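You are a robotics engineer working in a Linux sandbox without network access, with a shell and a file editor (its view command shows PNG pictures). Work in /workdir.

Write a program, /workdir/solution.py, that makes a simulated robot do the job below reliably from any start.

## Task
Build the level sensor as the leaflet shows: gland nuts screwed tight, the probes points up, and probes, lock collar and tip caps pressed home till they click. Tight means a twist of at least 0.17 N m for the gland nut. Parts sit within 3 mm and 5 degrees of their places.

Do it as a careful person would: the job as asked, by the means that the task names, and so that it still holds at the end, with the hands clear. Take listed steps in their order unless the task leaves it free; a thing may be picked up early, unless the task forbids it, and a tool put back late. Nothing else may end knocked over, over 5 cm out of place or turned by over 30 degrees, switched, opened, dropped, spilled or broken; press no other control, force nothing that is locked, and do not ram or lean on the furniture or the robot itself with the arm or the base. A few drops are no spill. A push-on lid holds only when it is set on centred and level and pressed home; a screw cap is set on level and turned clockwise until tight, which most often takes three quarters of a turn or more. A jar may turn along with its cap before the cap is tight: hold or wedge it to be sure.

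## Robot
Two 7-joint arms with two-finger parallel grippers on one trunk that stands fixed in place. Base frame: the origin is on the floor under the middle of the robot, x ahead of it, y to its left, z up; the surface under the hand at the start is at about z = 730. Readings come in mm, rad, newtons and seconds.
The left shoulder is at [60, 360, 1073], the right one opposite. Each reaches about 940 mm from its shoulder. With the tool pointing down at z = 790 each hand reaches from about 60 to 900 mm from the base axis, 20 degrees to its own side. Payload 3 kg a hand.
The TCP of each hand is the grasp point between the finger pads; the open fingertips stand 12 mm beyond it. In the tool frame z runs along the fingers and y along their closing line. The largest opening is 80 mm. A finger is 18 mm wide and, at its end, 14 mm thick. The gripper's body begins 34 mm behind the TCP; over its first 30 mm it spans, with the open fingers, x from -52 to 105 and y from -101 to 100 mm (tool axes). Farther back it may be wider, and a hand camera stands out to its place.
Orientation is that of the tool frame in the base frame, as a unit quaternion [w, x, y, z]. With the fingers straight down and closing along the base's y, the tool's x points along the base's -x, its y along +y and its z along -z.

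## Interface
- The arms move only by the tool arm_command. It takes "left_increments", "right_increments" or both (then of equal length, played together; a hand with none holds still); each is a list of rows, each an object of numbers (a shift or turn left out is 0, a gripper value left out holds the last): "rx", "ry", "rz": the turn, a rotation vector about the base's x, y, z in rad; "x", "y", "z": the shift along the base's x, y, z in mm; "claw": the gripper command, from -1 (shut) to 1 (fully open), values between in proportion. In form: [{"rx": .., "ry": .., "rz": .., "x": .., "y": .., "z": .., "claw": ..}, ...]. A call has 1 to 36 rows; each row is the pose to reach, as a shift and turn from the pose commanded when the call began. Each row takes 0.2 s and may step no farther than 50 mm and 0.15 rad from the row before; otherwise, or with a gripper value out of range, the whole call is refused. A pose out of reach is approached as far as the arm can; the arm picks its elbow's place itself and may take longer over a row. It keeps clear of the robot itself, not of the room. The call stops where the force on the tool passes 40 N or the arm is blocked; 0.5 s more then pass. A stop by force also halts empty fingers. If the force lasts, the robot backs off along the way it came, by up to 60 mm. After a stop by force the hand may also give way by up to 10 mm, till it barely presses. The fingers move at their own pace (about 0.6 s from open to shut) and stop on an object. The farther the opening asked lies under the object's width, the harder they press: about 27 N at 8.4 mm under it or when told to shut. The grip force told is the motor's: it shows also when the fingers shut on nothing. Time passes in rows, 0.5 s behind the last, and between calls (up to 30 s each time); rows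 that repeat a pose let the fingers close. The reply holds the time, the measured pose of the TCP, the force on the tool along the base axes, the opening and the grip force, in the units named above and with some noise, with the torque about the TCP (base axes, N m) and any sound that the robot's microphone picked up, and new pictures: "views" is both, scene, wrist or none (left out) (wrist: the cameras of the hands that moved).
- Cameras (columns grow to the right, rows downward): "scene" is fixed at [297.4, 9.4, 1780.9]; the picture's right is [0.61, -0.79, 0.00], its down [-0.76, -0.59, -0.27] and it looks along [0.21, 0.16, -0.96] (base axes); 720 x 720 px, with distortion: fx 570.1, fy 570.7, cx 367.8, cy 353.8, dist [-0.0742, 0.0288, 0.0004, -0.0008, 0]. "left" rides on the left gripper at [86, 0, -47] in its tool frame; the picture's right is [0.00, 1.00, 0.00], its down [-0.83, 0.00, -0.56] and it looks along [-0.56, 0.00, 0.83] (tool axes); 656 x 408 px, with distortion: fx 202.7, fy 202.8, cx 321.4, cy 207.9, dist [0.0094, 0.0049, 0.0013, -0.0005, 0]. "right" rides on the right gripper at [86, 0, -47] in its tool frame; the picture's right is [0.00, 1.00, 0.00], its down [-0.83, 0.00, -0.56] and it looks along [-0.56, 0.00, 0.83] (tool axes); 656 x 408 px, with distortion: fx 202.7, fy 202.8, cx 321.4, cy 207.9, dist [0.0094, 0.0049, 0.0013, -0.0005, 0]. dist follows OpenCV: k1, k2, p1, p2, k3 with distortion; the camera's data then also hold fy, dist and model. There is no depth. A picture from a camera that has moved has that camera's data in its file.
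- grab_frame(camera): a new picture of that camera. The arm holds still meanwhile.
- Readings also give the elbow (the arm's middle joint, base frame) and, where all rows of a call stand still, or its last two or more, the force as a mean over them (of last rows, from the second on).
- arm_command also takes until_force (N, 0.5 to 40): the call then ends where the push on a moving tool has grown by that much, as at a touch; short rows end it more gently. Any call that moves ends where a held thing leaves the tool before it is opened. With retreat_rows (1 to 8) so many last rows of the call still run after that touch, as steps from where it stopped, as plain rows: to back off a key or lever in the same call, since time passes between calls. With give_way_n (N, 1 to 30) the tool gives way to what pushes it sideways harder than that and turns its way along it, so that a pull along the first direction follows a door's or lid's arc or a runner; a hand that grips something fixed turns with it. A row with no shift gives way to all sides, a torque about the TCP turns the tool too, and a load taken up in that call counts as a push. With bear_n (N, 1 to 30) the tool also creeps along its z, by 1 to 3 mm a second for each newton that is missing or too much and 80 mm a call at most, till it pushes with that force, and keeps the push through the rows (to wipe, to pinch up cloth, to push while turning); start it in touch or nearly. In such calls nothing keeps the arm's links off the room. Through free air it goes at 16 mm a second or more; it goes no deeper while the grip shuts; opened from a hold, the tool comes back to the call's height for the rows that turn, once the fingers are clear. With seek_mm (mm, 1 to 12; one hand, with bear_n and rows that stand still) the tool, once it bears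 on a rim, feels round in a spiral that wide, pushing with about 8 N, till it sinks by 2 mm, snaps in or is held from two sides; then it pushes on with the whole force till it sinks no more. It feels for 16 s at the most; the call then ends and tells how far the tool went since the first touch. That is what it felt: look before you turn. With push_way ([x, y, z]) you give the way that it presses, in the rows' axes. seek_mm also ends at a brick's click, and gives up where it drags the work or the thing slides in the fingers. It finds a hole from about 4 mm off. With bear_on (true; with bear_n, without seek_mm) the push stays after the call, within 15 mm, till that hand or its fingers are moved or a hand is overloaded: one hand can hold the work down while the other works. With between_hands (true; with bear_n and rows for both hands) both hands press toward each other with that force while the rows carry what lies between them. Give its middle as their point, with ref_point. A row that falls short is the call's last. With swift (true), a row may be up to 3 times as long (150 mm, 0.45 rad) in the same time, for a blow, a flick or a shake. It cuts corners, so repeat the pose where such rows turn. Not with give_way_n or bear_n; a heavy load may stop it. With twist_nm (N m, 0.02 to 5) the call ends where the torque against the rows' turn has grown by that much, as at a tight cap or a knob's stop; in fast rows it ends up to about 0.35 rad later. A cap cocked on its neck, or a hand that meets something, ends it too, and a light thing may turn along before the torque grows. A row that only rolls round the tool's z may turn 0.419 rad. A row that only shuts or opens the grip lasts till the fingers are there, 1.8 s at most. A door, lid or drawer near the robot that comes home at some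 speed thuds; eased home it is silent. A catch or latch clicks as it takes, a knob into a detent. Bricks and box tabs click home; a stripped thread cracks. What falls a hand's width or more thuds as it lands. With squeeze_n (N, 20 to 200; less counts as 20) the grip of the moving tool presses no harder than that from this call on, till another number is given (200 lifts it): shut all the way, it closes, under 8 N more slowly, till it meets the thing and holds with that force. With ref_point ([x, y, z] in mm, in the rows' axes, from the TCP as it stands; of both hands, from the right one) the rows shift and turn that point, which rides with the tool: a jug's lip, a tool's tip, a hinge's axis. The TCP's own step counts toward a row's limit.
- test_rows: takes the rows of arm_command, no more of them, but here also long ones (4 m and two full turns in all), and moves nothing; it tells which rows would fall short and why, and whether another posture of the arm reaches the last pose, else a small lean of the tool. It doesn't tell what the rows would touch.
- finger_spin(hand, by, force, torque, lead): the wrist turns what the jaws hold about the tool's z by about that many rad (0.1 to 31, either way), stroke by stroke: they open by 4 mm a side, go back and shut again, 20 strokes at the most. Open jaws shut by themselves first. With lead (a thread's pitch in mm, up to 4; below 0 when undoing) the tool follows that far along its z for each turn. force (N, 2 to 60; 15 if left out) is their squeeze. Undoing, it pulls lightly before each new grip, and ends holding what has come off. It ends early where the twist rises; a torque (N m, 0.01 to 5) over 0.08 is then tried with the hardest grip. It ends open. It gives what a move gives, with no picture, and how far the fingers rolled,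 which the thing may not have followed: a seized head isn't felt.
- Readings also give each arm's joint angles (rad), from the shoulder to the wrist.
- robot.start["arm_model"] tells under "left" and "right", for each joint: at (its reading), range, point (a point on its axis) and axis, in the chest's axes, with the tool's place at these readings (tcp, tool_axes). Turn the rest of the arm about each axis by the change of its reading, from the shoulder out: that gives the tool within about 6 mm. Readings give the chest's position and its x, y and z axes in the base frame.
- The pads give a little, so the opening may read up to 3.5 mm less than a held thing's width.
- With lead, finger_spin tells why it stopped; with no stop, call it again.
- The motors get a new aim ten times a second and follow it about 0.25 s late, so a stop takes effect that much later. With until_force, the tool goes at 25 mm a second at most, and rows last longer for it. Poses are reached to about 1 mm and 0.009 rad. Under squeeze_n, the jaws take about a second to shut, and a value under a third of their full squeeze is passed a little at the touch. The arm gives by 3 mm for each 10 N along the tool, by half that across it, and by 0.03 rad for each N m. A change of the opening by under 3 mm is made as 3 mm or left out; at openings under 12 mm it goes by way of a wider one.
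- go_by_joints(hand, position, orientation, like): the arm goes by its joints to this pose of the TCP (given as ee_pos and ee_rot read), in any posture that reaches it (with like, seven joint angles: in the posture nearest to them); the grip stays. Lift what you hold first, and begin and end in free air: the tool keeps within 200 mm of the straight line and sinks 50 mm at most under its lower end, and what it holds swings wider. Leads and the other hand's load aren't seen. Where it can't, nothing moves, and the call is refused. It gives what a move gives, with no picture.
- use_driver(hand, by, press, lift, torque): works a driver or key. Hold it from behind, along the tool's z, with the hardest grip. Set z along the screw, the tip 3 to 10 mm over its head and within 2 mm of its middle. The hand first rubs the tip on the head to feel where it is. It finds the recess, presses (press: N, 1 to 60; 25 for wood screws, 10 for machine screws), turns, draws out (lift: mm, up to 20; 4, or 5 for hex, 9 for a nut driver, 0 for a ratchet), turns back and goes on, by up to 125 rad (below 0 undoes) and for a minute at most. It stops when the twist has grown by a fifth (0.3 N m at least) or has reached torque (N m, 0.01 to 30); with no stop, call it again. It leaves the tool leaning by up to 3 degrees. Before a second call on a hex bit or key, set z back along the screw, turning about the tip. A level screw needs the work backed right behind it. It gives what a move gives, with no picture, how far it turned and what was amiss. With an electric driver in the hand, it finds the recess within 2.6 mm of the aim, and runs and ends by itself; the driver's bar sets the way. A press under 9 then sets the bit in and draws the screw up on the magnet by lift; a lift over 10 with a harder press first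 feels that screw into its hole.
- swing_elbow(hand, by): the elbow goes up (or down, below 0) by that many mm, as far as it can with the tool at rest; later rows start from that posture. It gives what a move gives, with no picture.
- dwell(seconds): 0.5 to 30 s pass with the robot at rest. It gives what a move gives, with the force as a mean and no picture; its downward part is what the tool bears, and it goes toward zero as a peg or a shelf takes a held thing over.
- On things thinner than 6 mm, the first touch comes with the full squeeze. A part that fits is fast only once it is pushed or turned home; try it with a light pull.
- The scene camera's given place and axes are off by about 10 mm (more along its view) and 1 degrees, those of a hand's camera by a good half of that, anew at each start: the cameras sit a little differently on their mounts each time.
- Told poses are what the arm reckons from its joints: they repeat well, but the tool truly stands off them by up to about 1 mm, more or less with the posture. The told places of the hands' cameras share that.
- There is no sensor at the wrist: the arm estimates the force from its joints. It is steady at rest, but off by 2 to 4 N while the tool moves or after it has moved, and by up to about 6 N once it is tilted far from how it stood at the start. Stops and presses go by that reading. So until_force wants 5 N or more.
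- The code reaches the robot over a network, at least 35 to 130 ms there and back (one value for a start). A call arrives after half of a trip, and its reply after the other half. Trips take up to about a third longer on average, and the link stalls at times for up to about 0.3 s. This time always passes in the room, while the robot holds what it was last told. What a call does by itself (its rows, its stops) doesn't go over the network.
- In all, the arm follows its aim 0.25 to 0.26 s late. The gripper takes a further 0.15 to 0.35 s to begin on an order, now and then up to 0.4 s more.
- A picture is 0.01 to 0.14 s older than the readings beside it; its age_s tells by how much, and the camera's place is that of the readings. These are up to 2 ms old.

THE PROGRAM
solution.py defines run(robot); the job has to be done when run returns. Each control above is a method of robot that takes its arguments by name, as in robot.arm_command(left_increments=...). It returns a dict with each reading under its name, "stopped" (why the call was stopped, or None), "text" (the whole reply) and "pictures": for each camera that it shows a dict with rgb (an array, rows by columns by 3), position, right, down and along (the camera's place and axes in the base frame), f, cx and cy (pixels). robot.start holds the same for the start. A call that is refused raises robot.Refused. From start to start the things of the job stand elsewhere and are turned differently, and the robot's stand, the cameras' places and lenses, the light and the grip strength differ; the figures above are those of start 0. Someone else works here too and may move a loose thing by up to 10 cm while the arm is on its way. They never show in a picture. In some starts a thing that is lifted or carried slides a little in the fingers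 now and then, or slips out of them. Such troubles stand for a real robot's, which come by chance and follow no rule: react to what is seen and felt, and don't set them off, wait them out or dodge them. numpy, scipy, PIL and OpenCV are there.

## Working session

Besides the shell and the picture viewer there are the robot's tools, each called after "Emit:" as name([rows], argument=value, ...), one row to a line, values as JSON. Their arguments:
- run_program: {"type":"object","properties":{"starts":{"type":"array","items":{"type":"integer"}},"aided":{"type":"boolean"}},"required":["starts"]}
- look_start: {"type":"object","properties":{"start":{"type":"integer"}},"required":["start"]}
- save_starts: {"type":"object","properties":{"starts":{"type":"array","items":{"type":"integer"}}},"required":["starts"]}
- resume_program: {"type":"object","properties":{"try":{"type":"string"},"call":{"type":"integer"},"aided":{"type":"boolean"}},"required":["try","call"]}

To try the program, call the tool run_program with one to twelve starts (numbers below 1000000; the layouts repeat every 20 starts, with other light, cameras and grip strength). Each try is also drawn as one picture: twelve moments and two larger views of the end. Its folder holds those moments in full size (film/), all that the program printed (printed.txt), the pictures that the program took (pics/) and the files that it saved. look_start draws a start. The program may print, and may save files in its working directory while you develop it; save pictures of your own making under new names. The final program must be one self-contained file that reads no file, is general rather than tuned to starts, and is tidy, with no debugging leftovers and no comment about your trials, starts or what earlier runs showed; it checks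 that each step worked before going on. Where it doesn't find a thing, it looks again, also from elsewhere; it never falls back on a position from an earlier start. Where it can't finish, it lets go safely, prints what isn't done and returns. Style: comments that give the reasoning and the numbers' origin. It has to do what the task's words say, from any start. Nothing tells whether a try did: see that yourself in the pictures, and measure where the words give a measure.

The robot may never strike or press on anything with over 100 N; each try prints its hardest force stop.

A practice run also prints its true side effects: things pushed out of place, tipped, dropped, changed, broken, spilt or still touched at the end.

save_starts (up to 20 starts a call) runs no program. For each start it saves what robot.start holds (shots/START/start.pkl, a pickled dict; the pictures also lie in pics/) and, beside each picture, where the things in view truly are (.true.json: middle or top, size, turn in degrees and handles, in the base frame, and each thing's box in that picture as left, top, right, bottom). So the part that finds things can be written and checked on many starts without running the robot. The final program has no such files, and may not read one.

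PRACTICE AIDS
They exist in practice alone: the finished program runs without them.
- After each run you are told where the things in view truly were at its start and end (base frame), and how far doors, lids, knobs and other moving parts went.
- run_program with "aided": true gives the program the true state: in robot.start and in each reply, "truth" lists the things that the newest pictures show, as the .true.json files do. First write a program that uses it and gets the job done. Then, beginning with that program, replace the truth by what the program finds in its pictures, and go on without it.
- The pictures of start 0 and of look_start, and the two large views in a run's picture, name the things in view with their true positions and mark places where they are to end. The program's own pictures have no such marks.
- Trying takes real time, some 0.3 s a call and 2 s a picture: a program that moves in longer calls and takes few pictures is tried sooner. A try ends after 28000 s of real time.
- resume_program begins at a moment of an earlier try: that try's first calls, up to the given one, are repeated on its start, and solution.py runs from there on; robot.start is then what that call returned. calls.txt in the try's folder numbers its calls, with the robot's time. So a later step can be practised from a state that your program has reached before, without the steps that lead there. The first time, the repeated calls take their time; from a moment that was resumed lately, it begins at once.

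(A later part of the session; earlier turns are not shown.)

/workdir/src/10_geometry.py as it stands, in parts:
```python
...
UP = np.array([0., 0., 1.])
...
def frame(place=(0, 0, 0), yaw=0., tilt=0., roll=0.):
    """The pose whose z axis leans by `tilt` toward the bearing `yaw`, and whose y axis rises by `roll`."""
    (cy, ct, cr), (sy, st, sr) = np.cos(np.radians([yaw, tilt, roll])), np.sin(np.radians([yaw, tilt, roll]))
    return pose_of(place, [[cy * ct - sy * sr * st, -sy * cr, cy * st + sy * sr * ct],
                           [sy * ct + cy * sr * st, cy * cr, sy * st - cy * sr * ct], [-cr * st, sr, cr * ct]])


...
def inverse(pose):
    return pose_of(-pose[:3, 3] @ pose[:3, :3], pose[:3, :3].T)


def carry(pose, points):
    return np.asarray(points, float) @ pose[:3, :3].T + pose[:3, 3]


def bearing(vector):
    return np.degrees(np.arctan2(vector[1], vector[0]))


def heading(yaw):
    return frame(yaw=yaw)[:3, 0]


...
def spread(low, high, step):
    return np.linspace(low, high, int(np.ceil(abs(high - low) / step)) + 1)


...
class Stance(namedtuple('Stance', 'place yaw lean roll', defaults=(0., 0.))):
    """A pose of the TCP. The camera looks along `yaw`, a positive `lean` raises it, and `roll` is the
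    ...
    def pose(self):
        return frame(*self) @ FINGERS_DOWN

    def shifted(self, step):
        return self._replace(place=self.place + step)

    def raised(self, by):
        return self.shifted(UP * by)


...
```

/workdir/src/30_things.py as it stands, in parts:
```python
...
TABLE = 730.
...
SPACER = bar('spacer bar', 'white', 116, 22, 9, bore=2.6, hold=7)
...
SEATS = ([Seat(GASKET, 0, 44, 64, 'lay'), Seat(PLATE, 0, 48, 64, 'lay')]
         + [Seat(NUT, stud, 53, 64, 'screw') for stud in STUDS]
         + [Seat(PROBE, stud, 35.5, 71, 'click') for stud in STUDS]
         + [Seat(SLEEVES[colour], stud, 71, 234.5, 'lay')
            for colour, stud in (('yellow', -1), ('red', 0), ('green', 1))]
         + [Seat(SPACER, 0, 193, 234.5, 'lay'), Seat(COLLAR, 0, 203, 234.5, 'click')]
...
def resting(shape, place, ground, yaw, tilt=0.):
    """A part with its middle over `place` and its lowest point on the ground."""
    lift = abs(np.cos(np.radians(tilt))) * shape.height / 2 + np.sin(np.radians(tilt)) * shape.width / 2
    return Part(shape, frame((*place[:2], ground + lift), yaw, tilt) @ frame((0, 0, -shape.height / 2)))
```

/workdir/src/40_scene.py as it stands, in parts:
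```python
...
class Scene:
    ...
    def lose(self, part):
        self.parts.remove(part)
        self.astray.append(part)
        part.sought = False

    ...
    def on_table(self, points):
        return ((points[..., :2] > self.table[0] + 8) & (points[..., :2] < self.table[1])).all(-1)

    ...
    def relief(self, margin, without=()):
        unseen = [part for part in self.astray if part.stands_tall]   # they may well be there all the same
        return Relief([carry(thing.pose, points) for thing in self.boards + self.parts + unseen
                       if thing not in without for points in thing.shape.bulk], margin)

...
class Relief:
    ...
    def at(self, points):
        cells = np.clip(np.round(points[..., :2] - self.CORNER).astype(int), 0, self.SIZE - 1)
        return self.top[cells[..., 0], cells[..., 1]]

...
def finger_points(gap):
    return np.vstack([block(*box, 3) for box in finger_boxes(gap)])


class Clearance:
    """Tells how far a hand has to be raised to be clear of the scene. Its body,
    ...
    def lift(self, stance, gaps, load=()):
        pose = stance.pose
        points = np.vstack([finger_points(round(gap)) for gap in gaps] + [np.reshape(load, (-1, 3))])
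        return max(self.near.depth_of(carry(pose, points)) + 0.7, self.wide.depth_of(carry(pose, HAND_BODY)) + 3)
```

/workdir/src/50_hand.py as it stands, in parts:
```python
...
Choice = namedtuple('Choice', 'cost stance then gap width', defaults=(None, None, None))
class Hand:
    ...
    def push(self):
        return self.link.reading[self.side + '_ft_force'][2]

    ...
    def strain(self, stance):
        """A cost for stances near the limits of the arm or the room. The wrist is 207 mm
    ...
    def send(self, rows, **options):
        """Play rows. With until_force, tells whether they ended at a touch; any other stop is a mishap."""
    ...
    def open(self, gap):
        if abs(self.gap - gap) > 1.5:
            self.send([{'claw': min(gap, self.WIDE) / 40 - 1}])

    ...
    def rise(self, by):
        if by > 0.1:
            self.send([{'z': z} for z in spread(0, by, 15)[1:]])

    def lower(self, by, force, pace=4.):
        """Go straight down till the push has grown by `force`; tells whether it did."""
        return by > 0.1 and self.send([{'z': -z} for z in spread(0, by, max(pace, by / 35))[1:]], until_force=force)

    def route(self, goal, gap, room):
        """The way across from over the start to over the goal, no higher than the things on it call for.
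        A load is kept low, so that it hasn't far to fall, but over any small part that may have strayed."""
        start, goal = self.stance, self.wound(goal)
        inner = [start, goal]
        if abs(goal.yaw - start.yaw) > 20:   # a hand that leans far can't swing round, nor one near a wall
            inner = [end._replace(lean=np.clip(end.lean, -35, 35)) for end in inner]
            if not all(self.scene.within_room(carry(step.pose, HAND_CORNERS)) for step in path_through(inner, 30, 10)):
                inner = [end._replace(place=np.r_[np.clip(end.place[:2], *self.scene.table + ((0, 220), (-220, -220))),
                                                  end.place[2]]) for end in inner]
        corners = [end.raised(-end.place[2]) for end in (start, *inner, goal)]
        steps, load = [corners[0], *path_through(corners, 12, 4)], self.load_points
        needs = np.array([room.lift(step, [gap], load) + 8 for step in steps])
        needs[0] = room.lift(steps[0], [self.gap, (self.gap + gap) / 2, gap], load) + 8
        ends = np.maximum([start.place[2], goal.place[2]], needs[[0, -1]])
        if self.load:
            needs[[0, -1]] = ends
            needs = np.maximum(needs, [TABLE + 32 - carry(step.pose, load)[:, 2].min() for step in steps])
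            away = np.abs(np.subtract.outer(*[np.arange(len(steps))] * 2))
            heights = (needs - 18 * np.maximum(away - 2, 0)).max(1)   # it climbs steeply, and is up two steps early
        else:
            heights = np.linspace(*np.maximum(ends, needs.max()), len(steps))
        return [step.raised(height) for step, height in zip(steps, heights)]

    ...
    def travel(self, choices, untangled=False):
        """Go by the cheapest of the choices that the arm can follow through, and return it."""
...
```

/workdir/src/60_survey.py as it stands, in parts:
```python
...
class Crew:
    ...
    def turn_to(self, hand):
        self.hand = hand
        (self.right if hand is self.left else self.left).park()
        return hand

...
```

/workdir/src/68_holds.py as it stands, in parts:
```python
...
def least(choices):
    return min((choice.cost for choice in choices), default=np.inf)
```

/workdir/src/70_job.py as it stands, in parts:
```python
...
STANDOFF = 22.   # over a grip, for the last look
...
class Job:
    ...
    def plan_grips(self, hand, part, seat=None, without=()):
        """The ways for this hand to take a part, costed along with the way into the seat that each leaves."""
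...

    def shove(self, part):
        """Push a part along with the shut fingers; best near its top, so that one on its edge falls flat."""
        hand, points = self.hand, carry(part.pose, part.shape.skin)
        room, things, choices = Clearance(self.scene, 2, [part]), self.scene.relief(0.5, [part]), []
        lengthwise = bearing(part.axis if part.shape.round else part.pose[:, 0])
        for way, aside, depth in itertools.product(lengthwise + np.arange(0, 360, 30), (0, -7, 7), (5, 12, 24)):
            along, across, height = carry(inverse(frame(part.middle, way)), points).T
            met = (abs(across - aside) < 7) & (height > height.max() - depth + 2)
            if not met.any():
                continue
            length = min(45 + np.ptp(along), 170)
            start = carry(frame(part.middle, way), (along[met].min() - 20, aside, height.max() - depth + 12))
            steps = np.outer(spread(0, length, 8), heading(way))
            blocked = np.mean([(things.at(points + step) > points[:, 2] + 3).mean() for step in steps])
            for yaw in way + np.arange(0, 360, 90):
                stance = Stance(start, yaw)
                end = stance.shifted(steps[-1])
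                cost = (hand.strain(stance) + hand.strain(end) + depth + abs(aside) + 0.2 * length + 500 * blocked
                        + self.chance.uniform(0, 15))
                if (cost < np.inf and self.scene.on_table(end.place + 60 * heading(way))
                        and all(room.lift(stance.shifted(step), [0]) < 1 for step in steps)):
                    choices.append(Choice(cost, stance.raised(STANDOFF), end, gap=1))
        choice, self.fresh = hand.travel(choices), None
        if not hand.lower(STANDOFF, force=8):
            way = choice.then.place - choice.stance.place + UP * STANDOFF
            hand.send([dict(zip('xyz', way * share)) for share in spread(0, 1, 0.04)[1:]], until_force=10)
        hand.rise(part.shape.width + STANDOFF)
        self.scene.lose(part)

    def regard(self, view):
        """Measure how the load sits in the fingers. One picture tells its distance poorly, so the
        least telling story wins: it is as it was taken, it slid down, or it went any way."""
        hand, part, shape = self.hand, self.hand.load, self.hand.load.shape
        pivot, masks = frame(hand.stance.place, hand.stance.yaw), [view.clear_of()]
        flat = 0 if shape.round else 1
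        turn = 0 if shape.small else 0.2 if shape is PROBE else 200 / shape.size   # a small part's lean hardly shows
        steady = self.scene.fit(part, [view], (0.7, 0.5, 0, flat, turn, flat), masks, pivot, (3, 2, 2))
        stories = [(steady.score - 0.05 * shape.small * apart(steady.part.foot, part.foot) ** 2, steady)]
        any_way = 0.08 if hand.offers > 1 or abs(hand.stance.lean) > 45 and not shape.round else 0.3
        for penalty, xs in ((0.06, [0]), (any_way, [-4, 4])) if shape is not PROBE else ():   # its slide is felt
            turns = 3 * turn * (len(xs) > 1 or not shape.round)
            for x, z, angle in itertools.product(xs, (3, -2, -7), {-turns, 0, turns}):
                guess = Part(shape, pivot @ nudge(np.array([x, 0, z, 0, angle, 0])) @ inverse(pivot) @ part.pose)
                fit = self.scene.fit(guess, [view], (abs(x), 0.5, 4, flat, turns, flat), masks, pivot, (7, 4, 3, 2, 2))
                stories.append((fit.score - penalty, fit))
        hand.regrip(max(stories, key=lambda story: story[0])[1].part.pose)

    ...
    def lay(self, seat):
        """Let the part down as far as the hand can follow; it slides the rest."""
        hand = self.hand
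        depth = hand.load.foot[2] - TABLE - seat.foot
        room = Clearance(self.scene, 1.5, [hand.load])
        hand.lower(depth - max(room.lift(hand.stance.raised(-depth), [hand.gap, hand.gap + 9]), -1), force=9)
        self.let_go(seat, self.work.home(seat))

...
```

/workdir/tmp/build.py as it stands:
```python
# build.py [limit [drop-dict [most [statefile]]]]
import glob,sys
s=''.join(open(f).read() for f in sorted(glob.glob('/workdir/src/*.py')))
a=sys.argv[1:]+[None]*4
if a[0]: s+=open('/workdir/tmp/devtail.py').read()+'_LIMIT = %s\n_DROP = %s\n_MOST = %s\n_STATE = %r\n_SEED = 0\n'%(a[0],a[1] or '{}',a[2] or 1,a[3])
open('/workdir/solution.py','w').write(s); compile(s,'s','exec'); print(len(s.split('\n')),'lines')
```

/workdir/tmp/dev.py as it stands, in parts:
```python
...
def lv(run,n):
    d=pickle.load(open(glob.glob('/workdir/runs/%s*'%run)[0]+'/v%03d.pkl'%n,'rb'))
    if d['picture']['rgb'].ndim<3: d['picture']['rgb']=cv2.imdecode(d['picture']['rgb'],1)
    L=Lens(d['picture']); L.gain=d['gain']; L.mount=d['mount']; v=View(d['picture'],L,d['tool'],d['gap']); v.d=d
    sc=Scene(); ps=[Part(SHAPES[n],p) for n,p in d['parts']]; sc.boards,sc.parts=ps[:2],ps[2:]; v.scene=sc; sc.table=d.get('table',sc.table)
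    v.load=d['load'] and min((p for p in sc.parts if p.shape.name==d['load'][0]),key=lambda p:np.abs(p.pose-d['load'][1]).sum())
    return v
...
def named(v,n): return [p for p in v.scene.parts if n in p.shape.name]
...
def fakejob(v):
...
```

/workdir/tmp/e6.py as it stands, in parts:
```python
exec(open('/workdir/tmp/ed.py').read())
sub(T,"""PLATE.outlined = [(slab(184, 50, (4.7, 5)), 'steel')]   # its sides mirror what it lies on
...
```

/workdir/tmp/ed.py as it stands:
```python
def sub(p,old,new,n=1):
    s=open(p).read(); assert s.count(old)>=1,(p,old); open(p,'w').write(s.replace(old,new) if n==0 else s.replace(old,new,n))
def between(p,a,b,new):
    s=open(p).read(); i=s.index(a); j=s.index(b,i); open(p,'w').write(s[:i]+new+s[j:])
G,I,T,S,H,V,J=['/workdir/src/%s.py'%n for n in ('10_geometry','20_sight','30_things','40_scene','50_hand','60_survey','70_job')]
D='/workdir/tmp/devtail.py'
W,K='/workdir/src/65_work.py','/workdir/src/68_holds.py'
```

```bash
cd /workdir; grep -h "regard" runs/017*/log.txt | awk '{print $1,$3,$4,$5,$6,$7,$8,$9}' | head -0; for r in runs/017*; do grep -A6 "take probe" $r/log.txt | grep regard | cut -c1-140; done; n=$(grep -n "regard steady 0.54" runs/017_start35/log.txt | head -1 | cut -d: -f1); sed -n "$((n-12)),$((n+75))p" runs/017_start35/log.txt | grep -v 'fit(track)\|track True' | cut -c1-170
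```

```text
1115.3 #611   regard steady 0.89 z 0.00 free 0.00 dfoot [ 0.2  0.5 -0. ] dlean 0.0 err [ 0.8 -0.4  0.3] truetilt 0
1315.2 #762   regard steady 0.83 z 0.00 free 0.00 dfoot [ 0.   0.3 -0.5] dlean 0.0 err [-0.2  0.4  1.2] truetilt 0
1371.3 #804   regard steady 0.92 z 0.00 free 0.00 dfoot [-0.1  0.4 -0. ] dlean 0.0 err [ 0.5 -1.1  0.1] truetilt 0
1006.1 #371   regard steady 0.75 z 0.00 free 0.00 dfoot [-0.4 -0.   0. ] dlean -0.0 err [-0.2 -1.   0.3] truetilt 0
1056.0 #410   regard steady 0.82 z 0.00 free 0.00 dfoot [-0.9 -0.4  0. ] dlean 0.0 err [-0.5  0.3 -0.4] truetilt 1
1117.4 #461   regard steady 0.68 z 0.00 free 0.00 dfoot [-0.5 -0.4  0. ] dlean -0.0 err [-1.8  0.7  0.1] truetilt 1
 927.8 #464   regard steady 0.78 z 0.00 free 0.00 dfoot [ 0.2 -0.3  0. ] dlean -0.0 err [-0.4 -0.6 -0.3] truetilt 0
 979.2 #505   regard steady 0.86 z 0.00 free 0.00 dfoot [ 0.2 -0.3  0. ] dlean -0.1 err [-0.3  0.6  0.3] truetilt 0
1032.7 #547   regard steady 0.88 z 0.00 free 0.00 dfoot [-0.  -0.3 -0. ] dlean -0.0 err [-0.2  1.5 -0.1] truetilt 1
 854.9 #421   regard steady 0.86 z 0.00 free 0.00 dfoot [-0.2  0.5 -0. ] dlean -0.0 err [ 0.3 -1.1  0.3] truetilt 0
 906.8 #463   regard steady 0.82 z 0.00 free 0.00 dfoot [-0.1  0.2  0. ] dlean -0.0 err [0.5 0.  0.1] truetilt 1
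 957.6 #504   regard steady 0.54 z 0.00 free 0.00 dfoot [ 0.9  0.1 -0. ] dlean -0.1 err [  0.5 -27.5  19.2] truetilt 20
1128.5 #635   regard steady 0.85 z 0.00 free 0.00 dfoot [-0.2  0.6  0.1] dlean 0.0 err [0.7 0.5 2.3] truetilt 0
 925.8 #479 == probe on the outer stud go 0 
 930.5 #483   look v089 left [714.7 542.6 958.5] -15 0 q [-0.5  0.5  0.2  1.6 -0.1  1.  -0.5]
 933.6 #486   look v090 left [691.  524.7 958.2] -90 -0 q [-0.6  0.5  0.4  1.8 -0.2  1.  -1.7]
 936.8 #489   look v091 left [666.  542.2 958.5] -165 -0 q [-0.9  0.5  0.7  1.9 -0.4  1.  -2.9]
 936.8 #489   best 0.72 probe [689.9 549.6 842.5] t0 err [-0.1 -0.4  0.5] truetilt 0
 936.8 #489   plan left probe 235 1
 936.8 #489   pick probe [689.9 549.6 842.5] t0 
 945.6 #495   look v092 left [690.8 550.2 944.6] -30 -0 q [-0.5  0.5  0.3  1.8 -0.2  0.9 -0.7]
 945.6 #495     fit(pick) 0.63 probe d [-0.  -0.1  0. ] 
 951.5 #500   take probe [690.5 550.4 842.5] t0 left gap 3.1 stance [691.  549.9 923.2] -30 -0 0 grip [  1.4   0.  180.2] up -0
 951.5 #500   offer 
 957.6 #504   look v093 left [482.2 134.1 993.9] -89 -0 q [-0.2 -0.1  0.7  2.4  0.1  0.8 -1.2]
 957.6 #504   regard steady 0.54 z 0.00 free 0.00 dfoot [ 0.9  0.1 -0. ] dlean -0.1 err [  0.5 -27.5  19.2] truetilt 20
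 964.3 #509   click 
 973.7 #514 MISHAP in click the probe on the outer stud did not click
 973.7 #514 == probe on the outer stud go 1 
 973.7 #514   offer 
 975.6 #518   look v094 left [482.  133.2 993.1] -89 -0 q [-0.2 -0.1  0.7  2.4  0.1  0.8 -1.2]
 975.6 #518   regard steady 0.60 z 0.00 free 0.00 dfoot [ 0.3 -0.4 -0. ] dlean 0.0 err [  0.3 -26.4  19.4] truetilt 19
 982.4 #523   click 
 986.8 #525 MISHAP in click the probe slipped out of the fingers
 986.8 #525 == probe on the outer stud go 2 
 986.8 #525   search probe [481.2 133.9 856.9] t0 {'everywhere': False}
 988.2 #528     arm_command 0 [480.7, 132.2, 984.9] [0.4, -0.3, -1.8] 80.0 None thud 
 992.9 #530   look v095 left [ 425.1  377.1 1110.5] 0 -0 q [-0.6 -0.7  0.5  2.5  0.3  1.2 -0.3]
 995.1 #533   look v096 right [ 424.9 -172.9 1109.6] 0 -0 q [-0.  -0.5  0.4  2.4  0.2  1.2  0.3]
1000.9 #538   look v097 left [481.4 154.  986.1] -90 0 q [-0.2 -0.1  0.7  2.4  0.1  0.8 -1.2]
1005.4 #541   look v098 left [542.3  99.1 985.7] -210 -0 q [-0.2  0.1  0.7  2.2 -0.1  0.9 -3.1]
1008.5 #544   look v099 left [494.7 147.8 986.9] -135 0 q [-0.2 -0.1  0.6  2.4  0.1  0.8 -1.9]
1014.0 #548   look v100 left [505.3 127.2 979.4] -15 0 q [-0.2 -0.   0.7  2.3  0.   0.8  0.2]
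1014.0 #548   best 0.69 probe [465.2 142.7 785. ] t90 err [ 0.2 -1.3  0. ] truetilt 90
1014.0 #548   best 0.16 probe [605.  -13.1 802.8] t137 err [  31.  -149.1  -62.2] truetilt 0
1014.0 #548   best 0.34 probe [520. 111. 785.] t90 err [ 55. -33.   0.] truetilt 90
1014.0 #548   best 0.20 probe [ 616.2 -101.9  741. ] t90 err [  42.2 -237.9 -124. ] truetilt 0
1014.0 #548   best 0.38 probe [518.9 156.8 785. ] t90 err [53.9 12.8  0. ] truetilt 90
1018.8 #552   look v101 left [446.2 147.8 874.6] -15 0 q [-0.2  0.1  0.7  2.6 -0.1  0.5  0.3]
1027.1 #557   look v102 left [447.5 125.4 875.5] -135 0 q [ 0.1  0.1  0.4  2.6 -0.1  0.5 -1.7]
1033.5 #562   look v103 left [404.9 177.4 875.8] -210 0 q [ 0.2 -0.1  0.3  2.8  0.   0.4 -3.2]
1033.5 #562   best 0.54 probe [465.4 142.9 785. ] t90 err [ 0.4 -1.1  0. ] truetilt 90
1036.5 #566   look v104 left [376.5 240.2 806.7] -180 -0 q [ 0.1  0.1  0.2  2.9 -0.1  0.2 -2.7]
1044.8 #571   look v105 left [439.3 216.3 807. ] -105 -0 q [-0.1  0.2  0.4  2.7 -0.3  0.3 -1.2]
1052.7 #576   look v106 left [467.2 -22.  807. ] -105 -0 q [ 0.2  0.6  0.5  2.2 -0.5  0.5 -0.7]
1055.8 #579   look v107 left [415.5  45.  807.3] -180 0 q [-0.2  0.5  0.8  2.4 -0.8  0.5 -1.9]
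1055.8 #579     fit(find_point) 0.51 probe d [ 0.5 -0.4 -0. ] axis -79
1055.8 #579     fit(find_point) 0.45 probe d [ 0.2  0.8 -0.3] axis 101
1060.2 #583   look v108 left [ 502.8  135.7 1019.3] -180 -0 q [-1.3  0.4  1.8  2.3 -0.4  1.  -2.4]
1063.3 #586   look v109 left [ 521.5  110.1 1019.4] -105 -0 q [-1.3  0.   1.8  2.2 -0.   0.9 -1.3]
1063.3 #586   found_in None clicks 2 0
1067.1 #590   look v110 left [447.9 125.  875.3] -135 -0 q [-1.4 -0.2  2.   2.5  0.4  0.5 -2.1]
1074.4 #595   look v111 left [456.2 159.2 875.8] -60 0 q [-1.2 -0.4  1.8  2.5  0.7  0.6 -1.1]
1080.5 #600     swing_elbow 0 [446.7, 138.1, 875.5] [1.0, 0.0, -0.7] 80.0 None  
1082.2 #601   look v112 left [446.7 138.1 875.5] 15 0 q [-1.6 -0.1  2.1  2.6  0.2  0.5  0.6]
1082.2 #601   best 0.54 probe [465.2 143.  785. ] t90 err [ 0.2 -1.   0. ] truetilt 90
1088.5 #606   look v113 left [506.4 275.5 807.1] 30 -0 q [-2.1 -0.4  2.4  2.5  0.7  0.4  0.2]
1096.7 #611   look v114 left [463.7 222.8 808.6] -45 0 q [-0.8  0.4  0.9  2.6 -0.9  0.5  0.2]
1105.5 #616   look v115 left [533.4  -4.5 807.5] -45 -0 q [-0.1  0.8  0.8  2.  -0.8  0.7  0.4]
1108.6 #619     swing_elbow 0 [449.6, -14.7, 806.4] [0.6, -1.3, -0.2] 80.0 None  
1110.2 #620   look v116 left [449.6 -14.7 806.4] -120 -0 q [ 0.4  0.5  0.4  2.2 -0.4  0.5 -1.1]
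1110.2 #620     fit(find_point) 0.62 probe d [ 0.8 -0.7  0.4] axis -79
1110.2 #620     fit(find_point) 0.54 probe d [ 0.4 -0.2  0.2] axis 101
1110.2 #620   plan left probe 152 25
1110.2 #620   pick probe [466.  142.3 785.4] t90 
1117.1 #626   look v117 left [478.8  78.4 809.8] -79 48 q [ 0.7  0.7  0.1  1.8 -0.5  1.4 -0.3]
1117.1 #626     fit(pick) 0.53 probe d [-0.4 -0.6  0. ] 
1123.1 #631   take probe [466.2 141.9 785.4] t90 left gap 3.1 stance [478.5  77.8 786.9] -79 48 -0 grip [109.3   0.  123.3] up -42
1123.1 #631   offer 
1128.5 #635   look v118 left [482.2 135.4 977.5] -89 -42 q [ 0.4 -0.1 -0.1  2.5  1.1  0.8 -2.1]
1128.5 #635   regard steady 0.85 z 0.00 free 0.00 dfoot [-0.2  0.6  0.1] dlean 0.0 err [0.7 0.5 2.3] truetilt 0
1135.2 #640   click 
1136.6 #642     arm_command 15.0 [482.8, 137.3, 932.8] [-0.9, 0.5, 1.3] 3.1 stopped in row 11 (left hand): TOUCH snap 
1140.3 #643   release [481.4 136.8 932.8] -89 -43
1140.3 #643 == probe on the outer stud go 3 
1145.7 #648   look v119 left [ 528.3  110.7 1020.1] -90 0 q [ 0.4  0.   0.1  2.2 -0.   0.9 -1.1]
1148.9 #651   look v120 left [ 552.1  130.1 1019.2] -15 -0 q [ 0.4  0.   0.1  2.2 -0.   0.9  0.2]
```

```bash
cd /workdir; cat > tmp/e7.py <<'EOF'
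exec(open('/workdir/tmp/ed.py').read())
between(J,"    def shove(self, part):","    def regard(self, view):",'''    def plan_shoves(self, hand, part):
        """The ways to push a part along with the shut fingers; best near its top, so that one on its edge falls flat."""
        points, things = carry(part.pose, part.shape.skin), self.scene.relief(0.5, [part])
        lengthwise, pushes = bearing(part.axis if part.shape.round else part.pose[:, 0]), []
        for way, aside, depth in itertools.product(lengthwise + np.arange(0, 360, 30), (0, -7, 7), (6, 14, 26)):
            along, across, height = carry(inverse(frame(part.middle, way)), points).T
            met = (abs(across - aside) < 7) & (height > height.max() - depth + 2)
            steps = np.outer(spread(0, min(45 + np.ptp(along), 170), 8), heading(way))
            if met.any() and self.scene.on_table(part.middle + steps[-1] + 40 * heading(way)):
                tips = carry(frame(part.middle, way), (along[met].min() - 22, aside, height.max() - depth))
                blocked = np.mean([(things.at(points + step) > points[:, 2] + 3).mean() for step in steps])
                for turn, lean in itertools.product(range(0, 360, 90), (0, -20, 20, -35, 35)):
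                    stance = Stance(tips - 12 * Stance(tips, way + turn, lean).pose[:3, 2], way + turn, lean)
                    cost = (depth + abs(aside) + 0.2 * abs(lean) + len(steps) + 500 * blocked + hand.strain(stance)
                            + hand.strain(stance.shifted(steps[-1])) + self.chance.uniform(0, 15))
                    pushes.append((cost, stance, steps, depth))

        room, choices = Clearance(self.scene, 2, [part]), []
        for cost, stance, steps, depth in sorted(pushes, key=lambda push: push[0]):
            tips = carry(stance.pose, finger_points(0))[:, 2].min()
            spare = points[:, 2].max() - 2.5 - tips   # the fingertips have to stay under the part's top
            if cost < np.inf and len(choices) < 20 and all(room.lift(stance.shifted(each), [0]) < spare for each in steps):
                stance = stance.raised(max(0, *[room.lift(stance.shifted(step), [0]) for step in steps]))
                choices.append(Choice(cost, stance.raised(STANDOFF), stance.shifted(steps[-1]), gap=1))
        return choices

    def shove(self, part):
        hand = self.hand
        choice, self.fresh = hand.travel(self.plan_shoves(hand, part)), None
        if not hand.lower(STANDOFF, force=8):
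            way = choice.then.place - choice.stance.place + UP * STANDOFF
            hand.send([dict(zip('xyz', way * share)) for share in spread(0, 1, 0.04)[1:]], until_force=10)
        hand.rise(part.shape.width + STANDOFF)
        self.scene.lose(part)

''')
sub(J,"hand.gap + 9]), -1), force=9)","hand.gap + 9]), -1), force=9, pace=2)")
sub(J,"""        hand.lower(depth - max(room.lift(hand.stance.raised(-depth), [hand.gap, hand.gap + 9]), -1), force=9, pace=2)
""","""        hindered = room.lift(hand.stance.raised(-depth), [hand.gap, hand.gap + 9])
        hand.lower(depth - max(hindered, -1), force=9, pace=2)
""")
sub(H,"""        needs = np.array([room.lift(step, [gap], load) + 8 for step in steps])
        needs[0] = room.lift(steps[0], [self.gap, (self.gap + gap) / 2, gap], load) + 8
""","""        over = 18 if self.load else 8   # a load may slide down by 9 mm
        needs = np.array([room.lift(step, [gap], load) + over for step in steps])
        needs[0] = room.lift(steps[0], [self.gap, (self.gap + gap) / 2, gap], load) + over
""")
EOF
python tmp/e7.py; awk 'length>120' src/*.py; cat > tmp/t39.py <<'EOF'
exec(open('/workdir/tmp/dev.py').read())
v=lv('017_start35',184); j=fakejob(v); p=named(v,'spacer')[0]; p.pose=resting(SPACER,(524.3,187.6),TABLE,5).pose
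print(j.work.head.foot,bearing(j.work.head.pose[:,0]))
for h in j.crew.hands:
    t=time.time(); c=j.plan_shoves(h,p); print(h.side,time.time()-t,len(c))
    for x in c[:6]: print('  %.0f'%x.cost,x.stance,x.then.place)
for dy in (10,20,30,45,60,80):
    p.pose=resting(SPACER,(524.3,187.6+dy),TABLE,5).pose
    print(dy,[round(least(j.plan_grips(h,p,SEATS[11]))) if least(j.plan_grips(h,p,SEATS[11]))<1e9 else None for h in j.crew.hands])
EOF
python tmp/t39.py
```

```text
        """The ways to push a part along with the shut fingers; best near its top, so that one on its edge falls flat."""
            if cost < np.inf and len(choices) < 20 and all(room.lift(stance.shifted(each), [0]) < spare for each in steps):
[528.07 134.82 730.  ] 1.0008114688898202
left 0.6382467746734619 3
  75 Stance(place=array([443.64, 191.69, 767.23]), yaw=np.float64(275.0), lean=-20, roll=0.0) [604.02 205.72 745.23]
  86 Stance(place=array([443.64, 191.69, 767.23]), yaw=np.float64(275.0), lean=-20, roll=0.0) [604.02 205.72 745.23]
  97 Stance(place=array([443.64, 191.69, 767.23]), yaw=np.float64(275.0), lean=-20, roll=0.0) [604.02 205.72 745.23]
right 0.3903226852416992 0
10 [None, None]
20 [None, None]
30 [None, None]
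45 [None, None]
60 [None, None]
80 [143, None]
```

```bash
cd /workdir; cat > tmp/e8.py <<'EOF'
exec(open('/workdir/tmp/ed.py').read())
sub(J,'''"""The ways to push a part along with the shut fingers; best near its top, so that one on its edge falls flat."""''','''"""The ways to push a part with the shut fingers; best near its top, so that one on its edge falls flat."""''')
between(J,"        for cost, stance, steps, depth in sorted(pushes","        if not hand.lower(STANDOFF, force=8):",'''        for cost, stance, steps in sorted(pushes, key=lambda push: push[0]):
            # The fingertips have to stay under the part's top.
            spare = points[:, 2].max() - 2.5 - carry(stance.pose, finger_points(0))[:, 2].min()
            if cost == np.inf or len(choices) > 20:
                break
            if all(room.lift(stance.shifted(step), [0]) < spare for step in steps):
                stance = stance.raised(max(0, *[room.lift(stance.shifted(step), [0]) for step in steps]))
                choices.append(Choice(cost, stance.raised(STANDOFF), stance.shifted(steps[-1]), gap=1))
        return choices

    def shove(self, part):
        plans = {hand: self.plan_shoves(hand, part) for hand in self.crew.hands}
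        hand = self.crew.turn_to(min(plans, key=lambda hand: least(plans[hand]) + 30 * part.failed.count(hand)))
        choice, self.fresh = hand.travel(plans[hand]), None
''')
sub(J,"pushes.append((cost, stance, steps, depth))","pushes.append((cost, stance, steps))")
EOF
python tmp/e8.py; awk 'length>120' src/*.py; python tmp/t39.py | head -8; python tmp/build.py 17
```

```text
[528.07 134.82 730.  ] 1.0008114688898202
left 0.6267101764678955 3
  75 Stance(place=array([443.64, 191.69, 767.23]), yaw=np.float64(275.0), lean=-20, roll=0.0) [604.02 205.72 745.23]
  86 Stance(place=array([443.64, 191.69, 767.23]), yaw=np.float64(275.0), lean=-20, roll=0.0) [604.02 205.72 745.23]
  97 Stance(place=array([443.64, 191.69, 767.23]), yaw=np.float64(275.0), lean=-20, roll=0.0) [604.02 205.72 745.23]
right 0.35898685455322266 0
10 [None, None]
20 [None, None]
2156 lines
```

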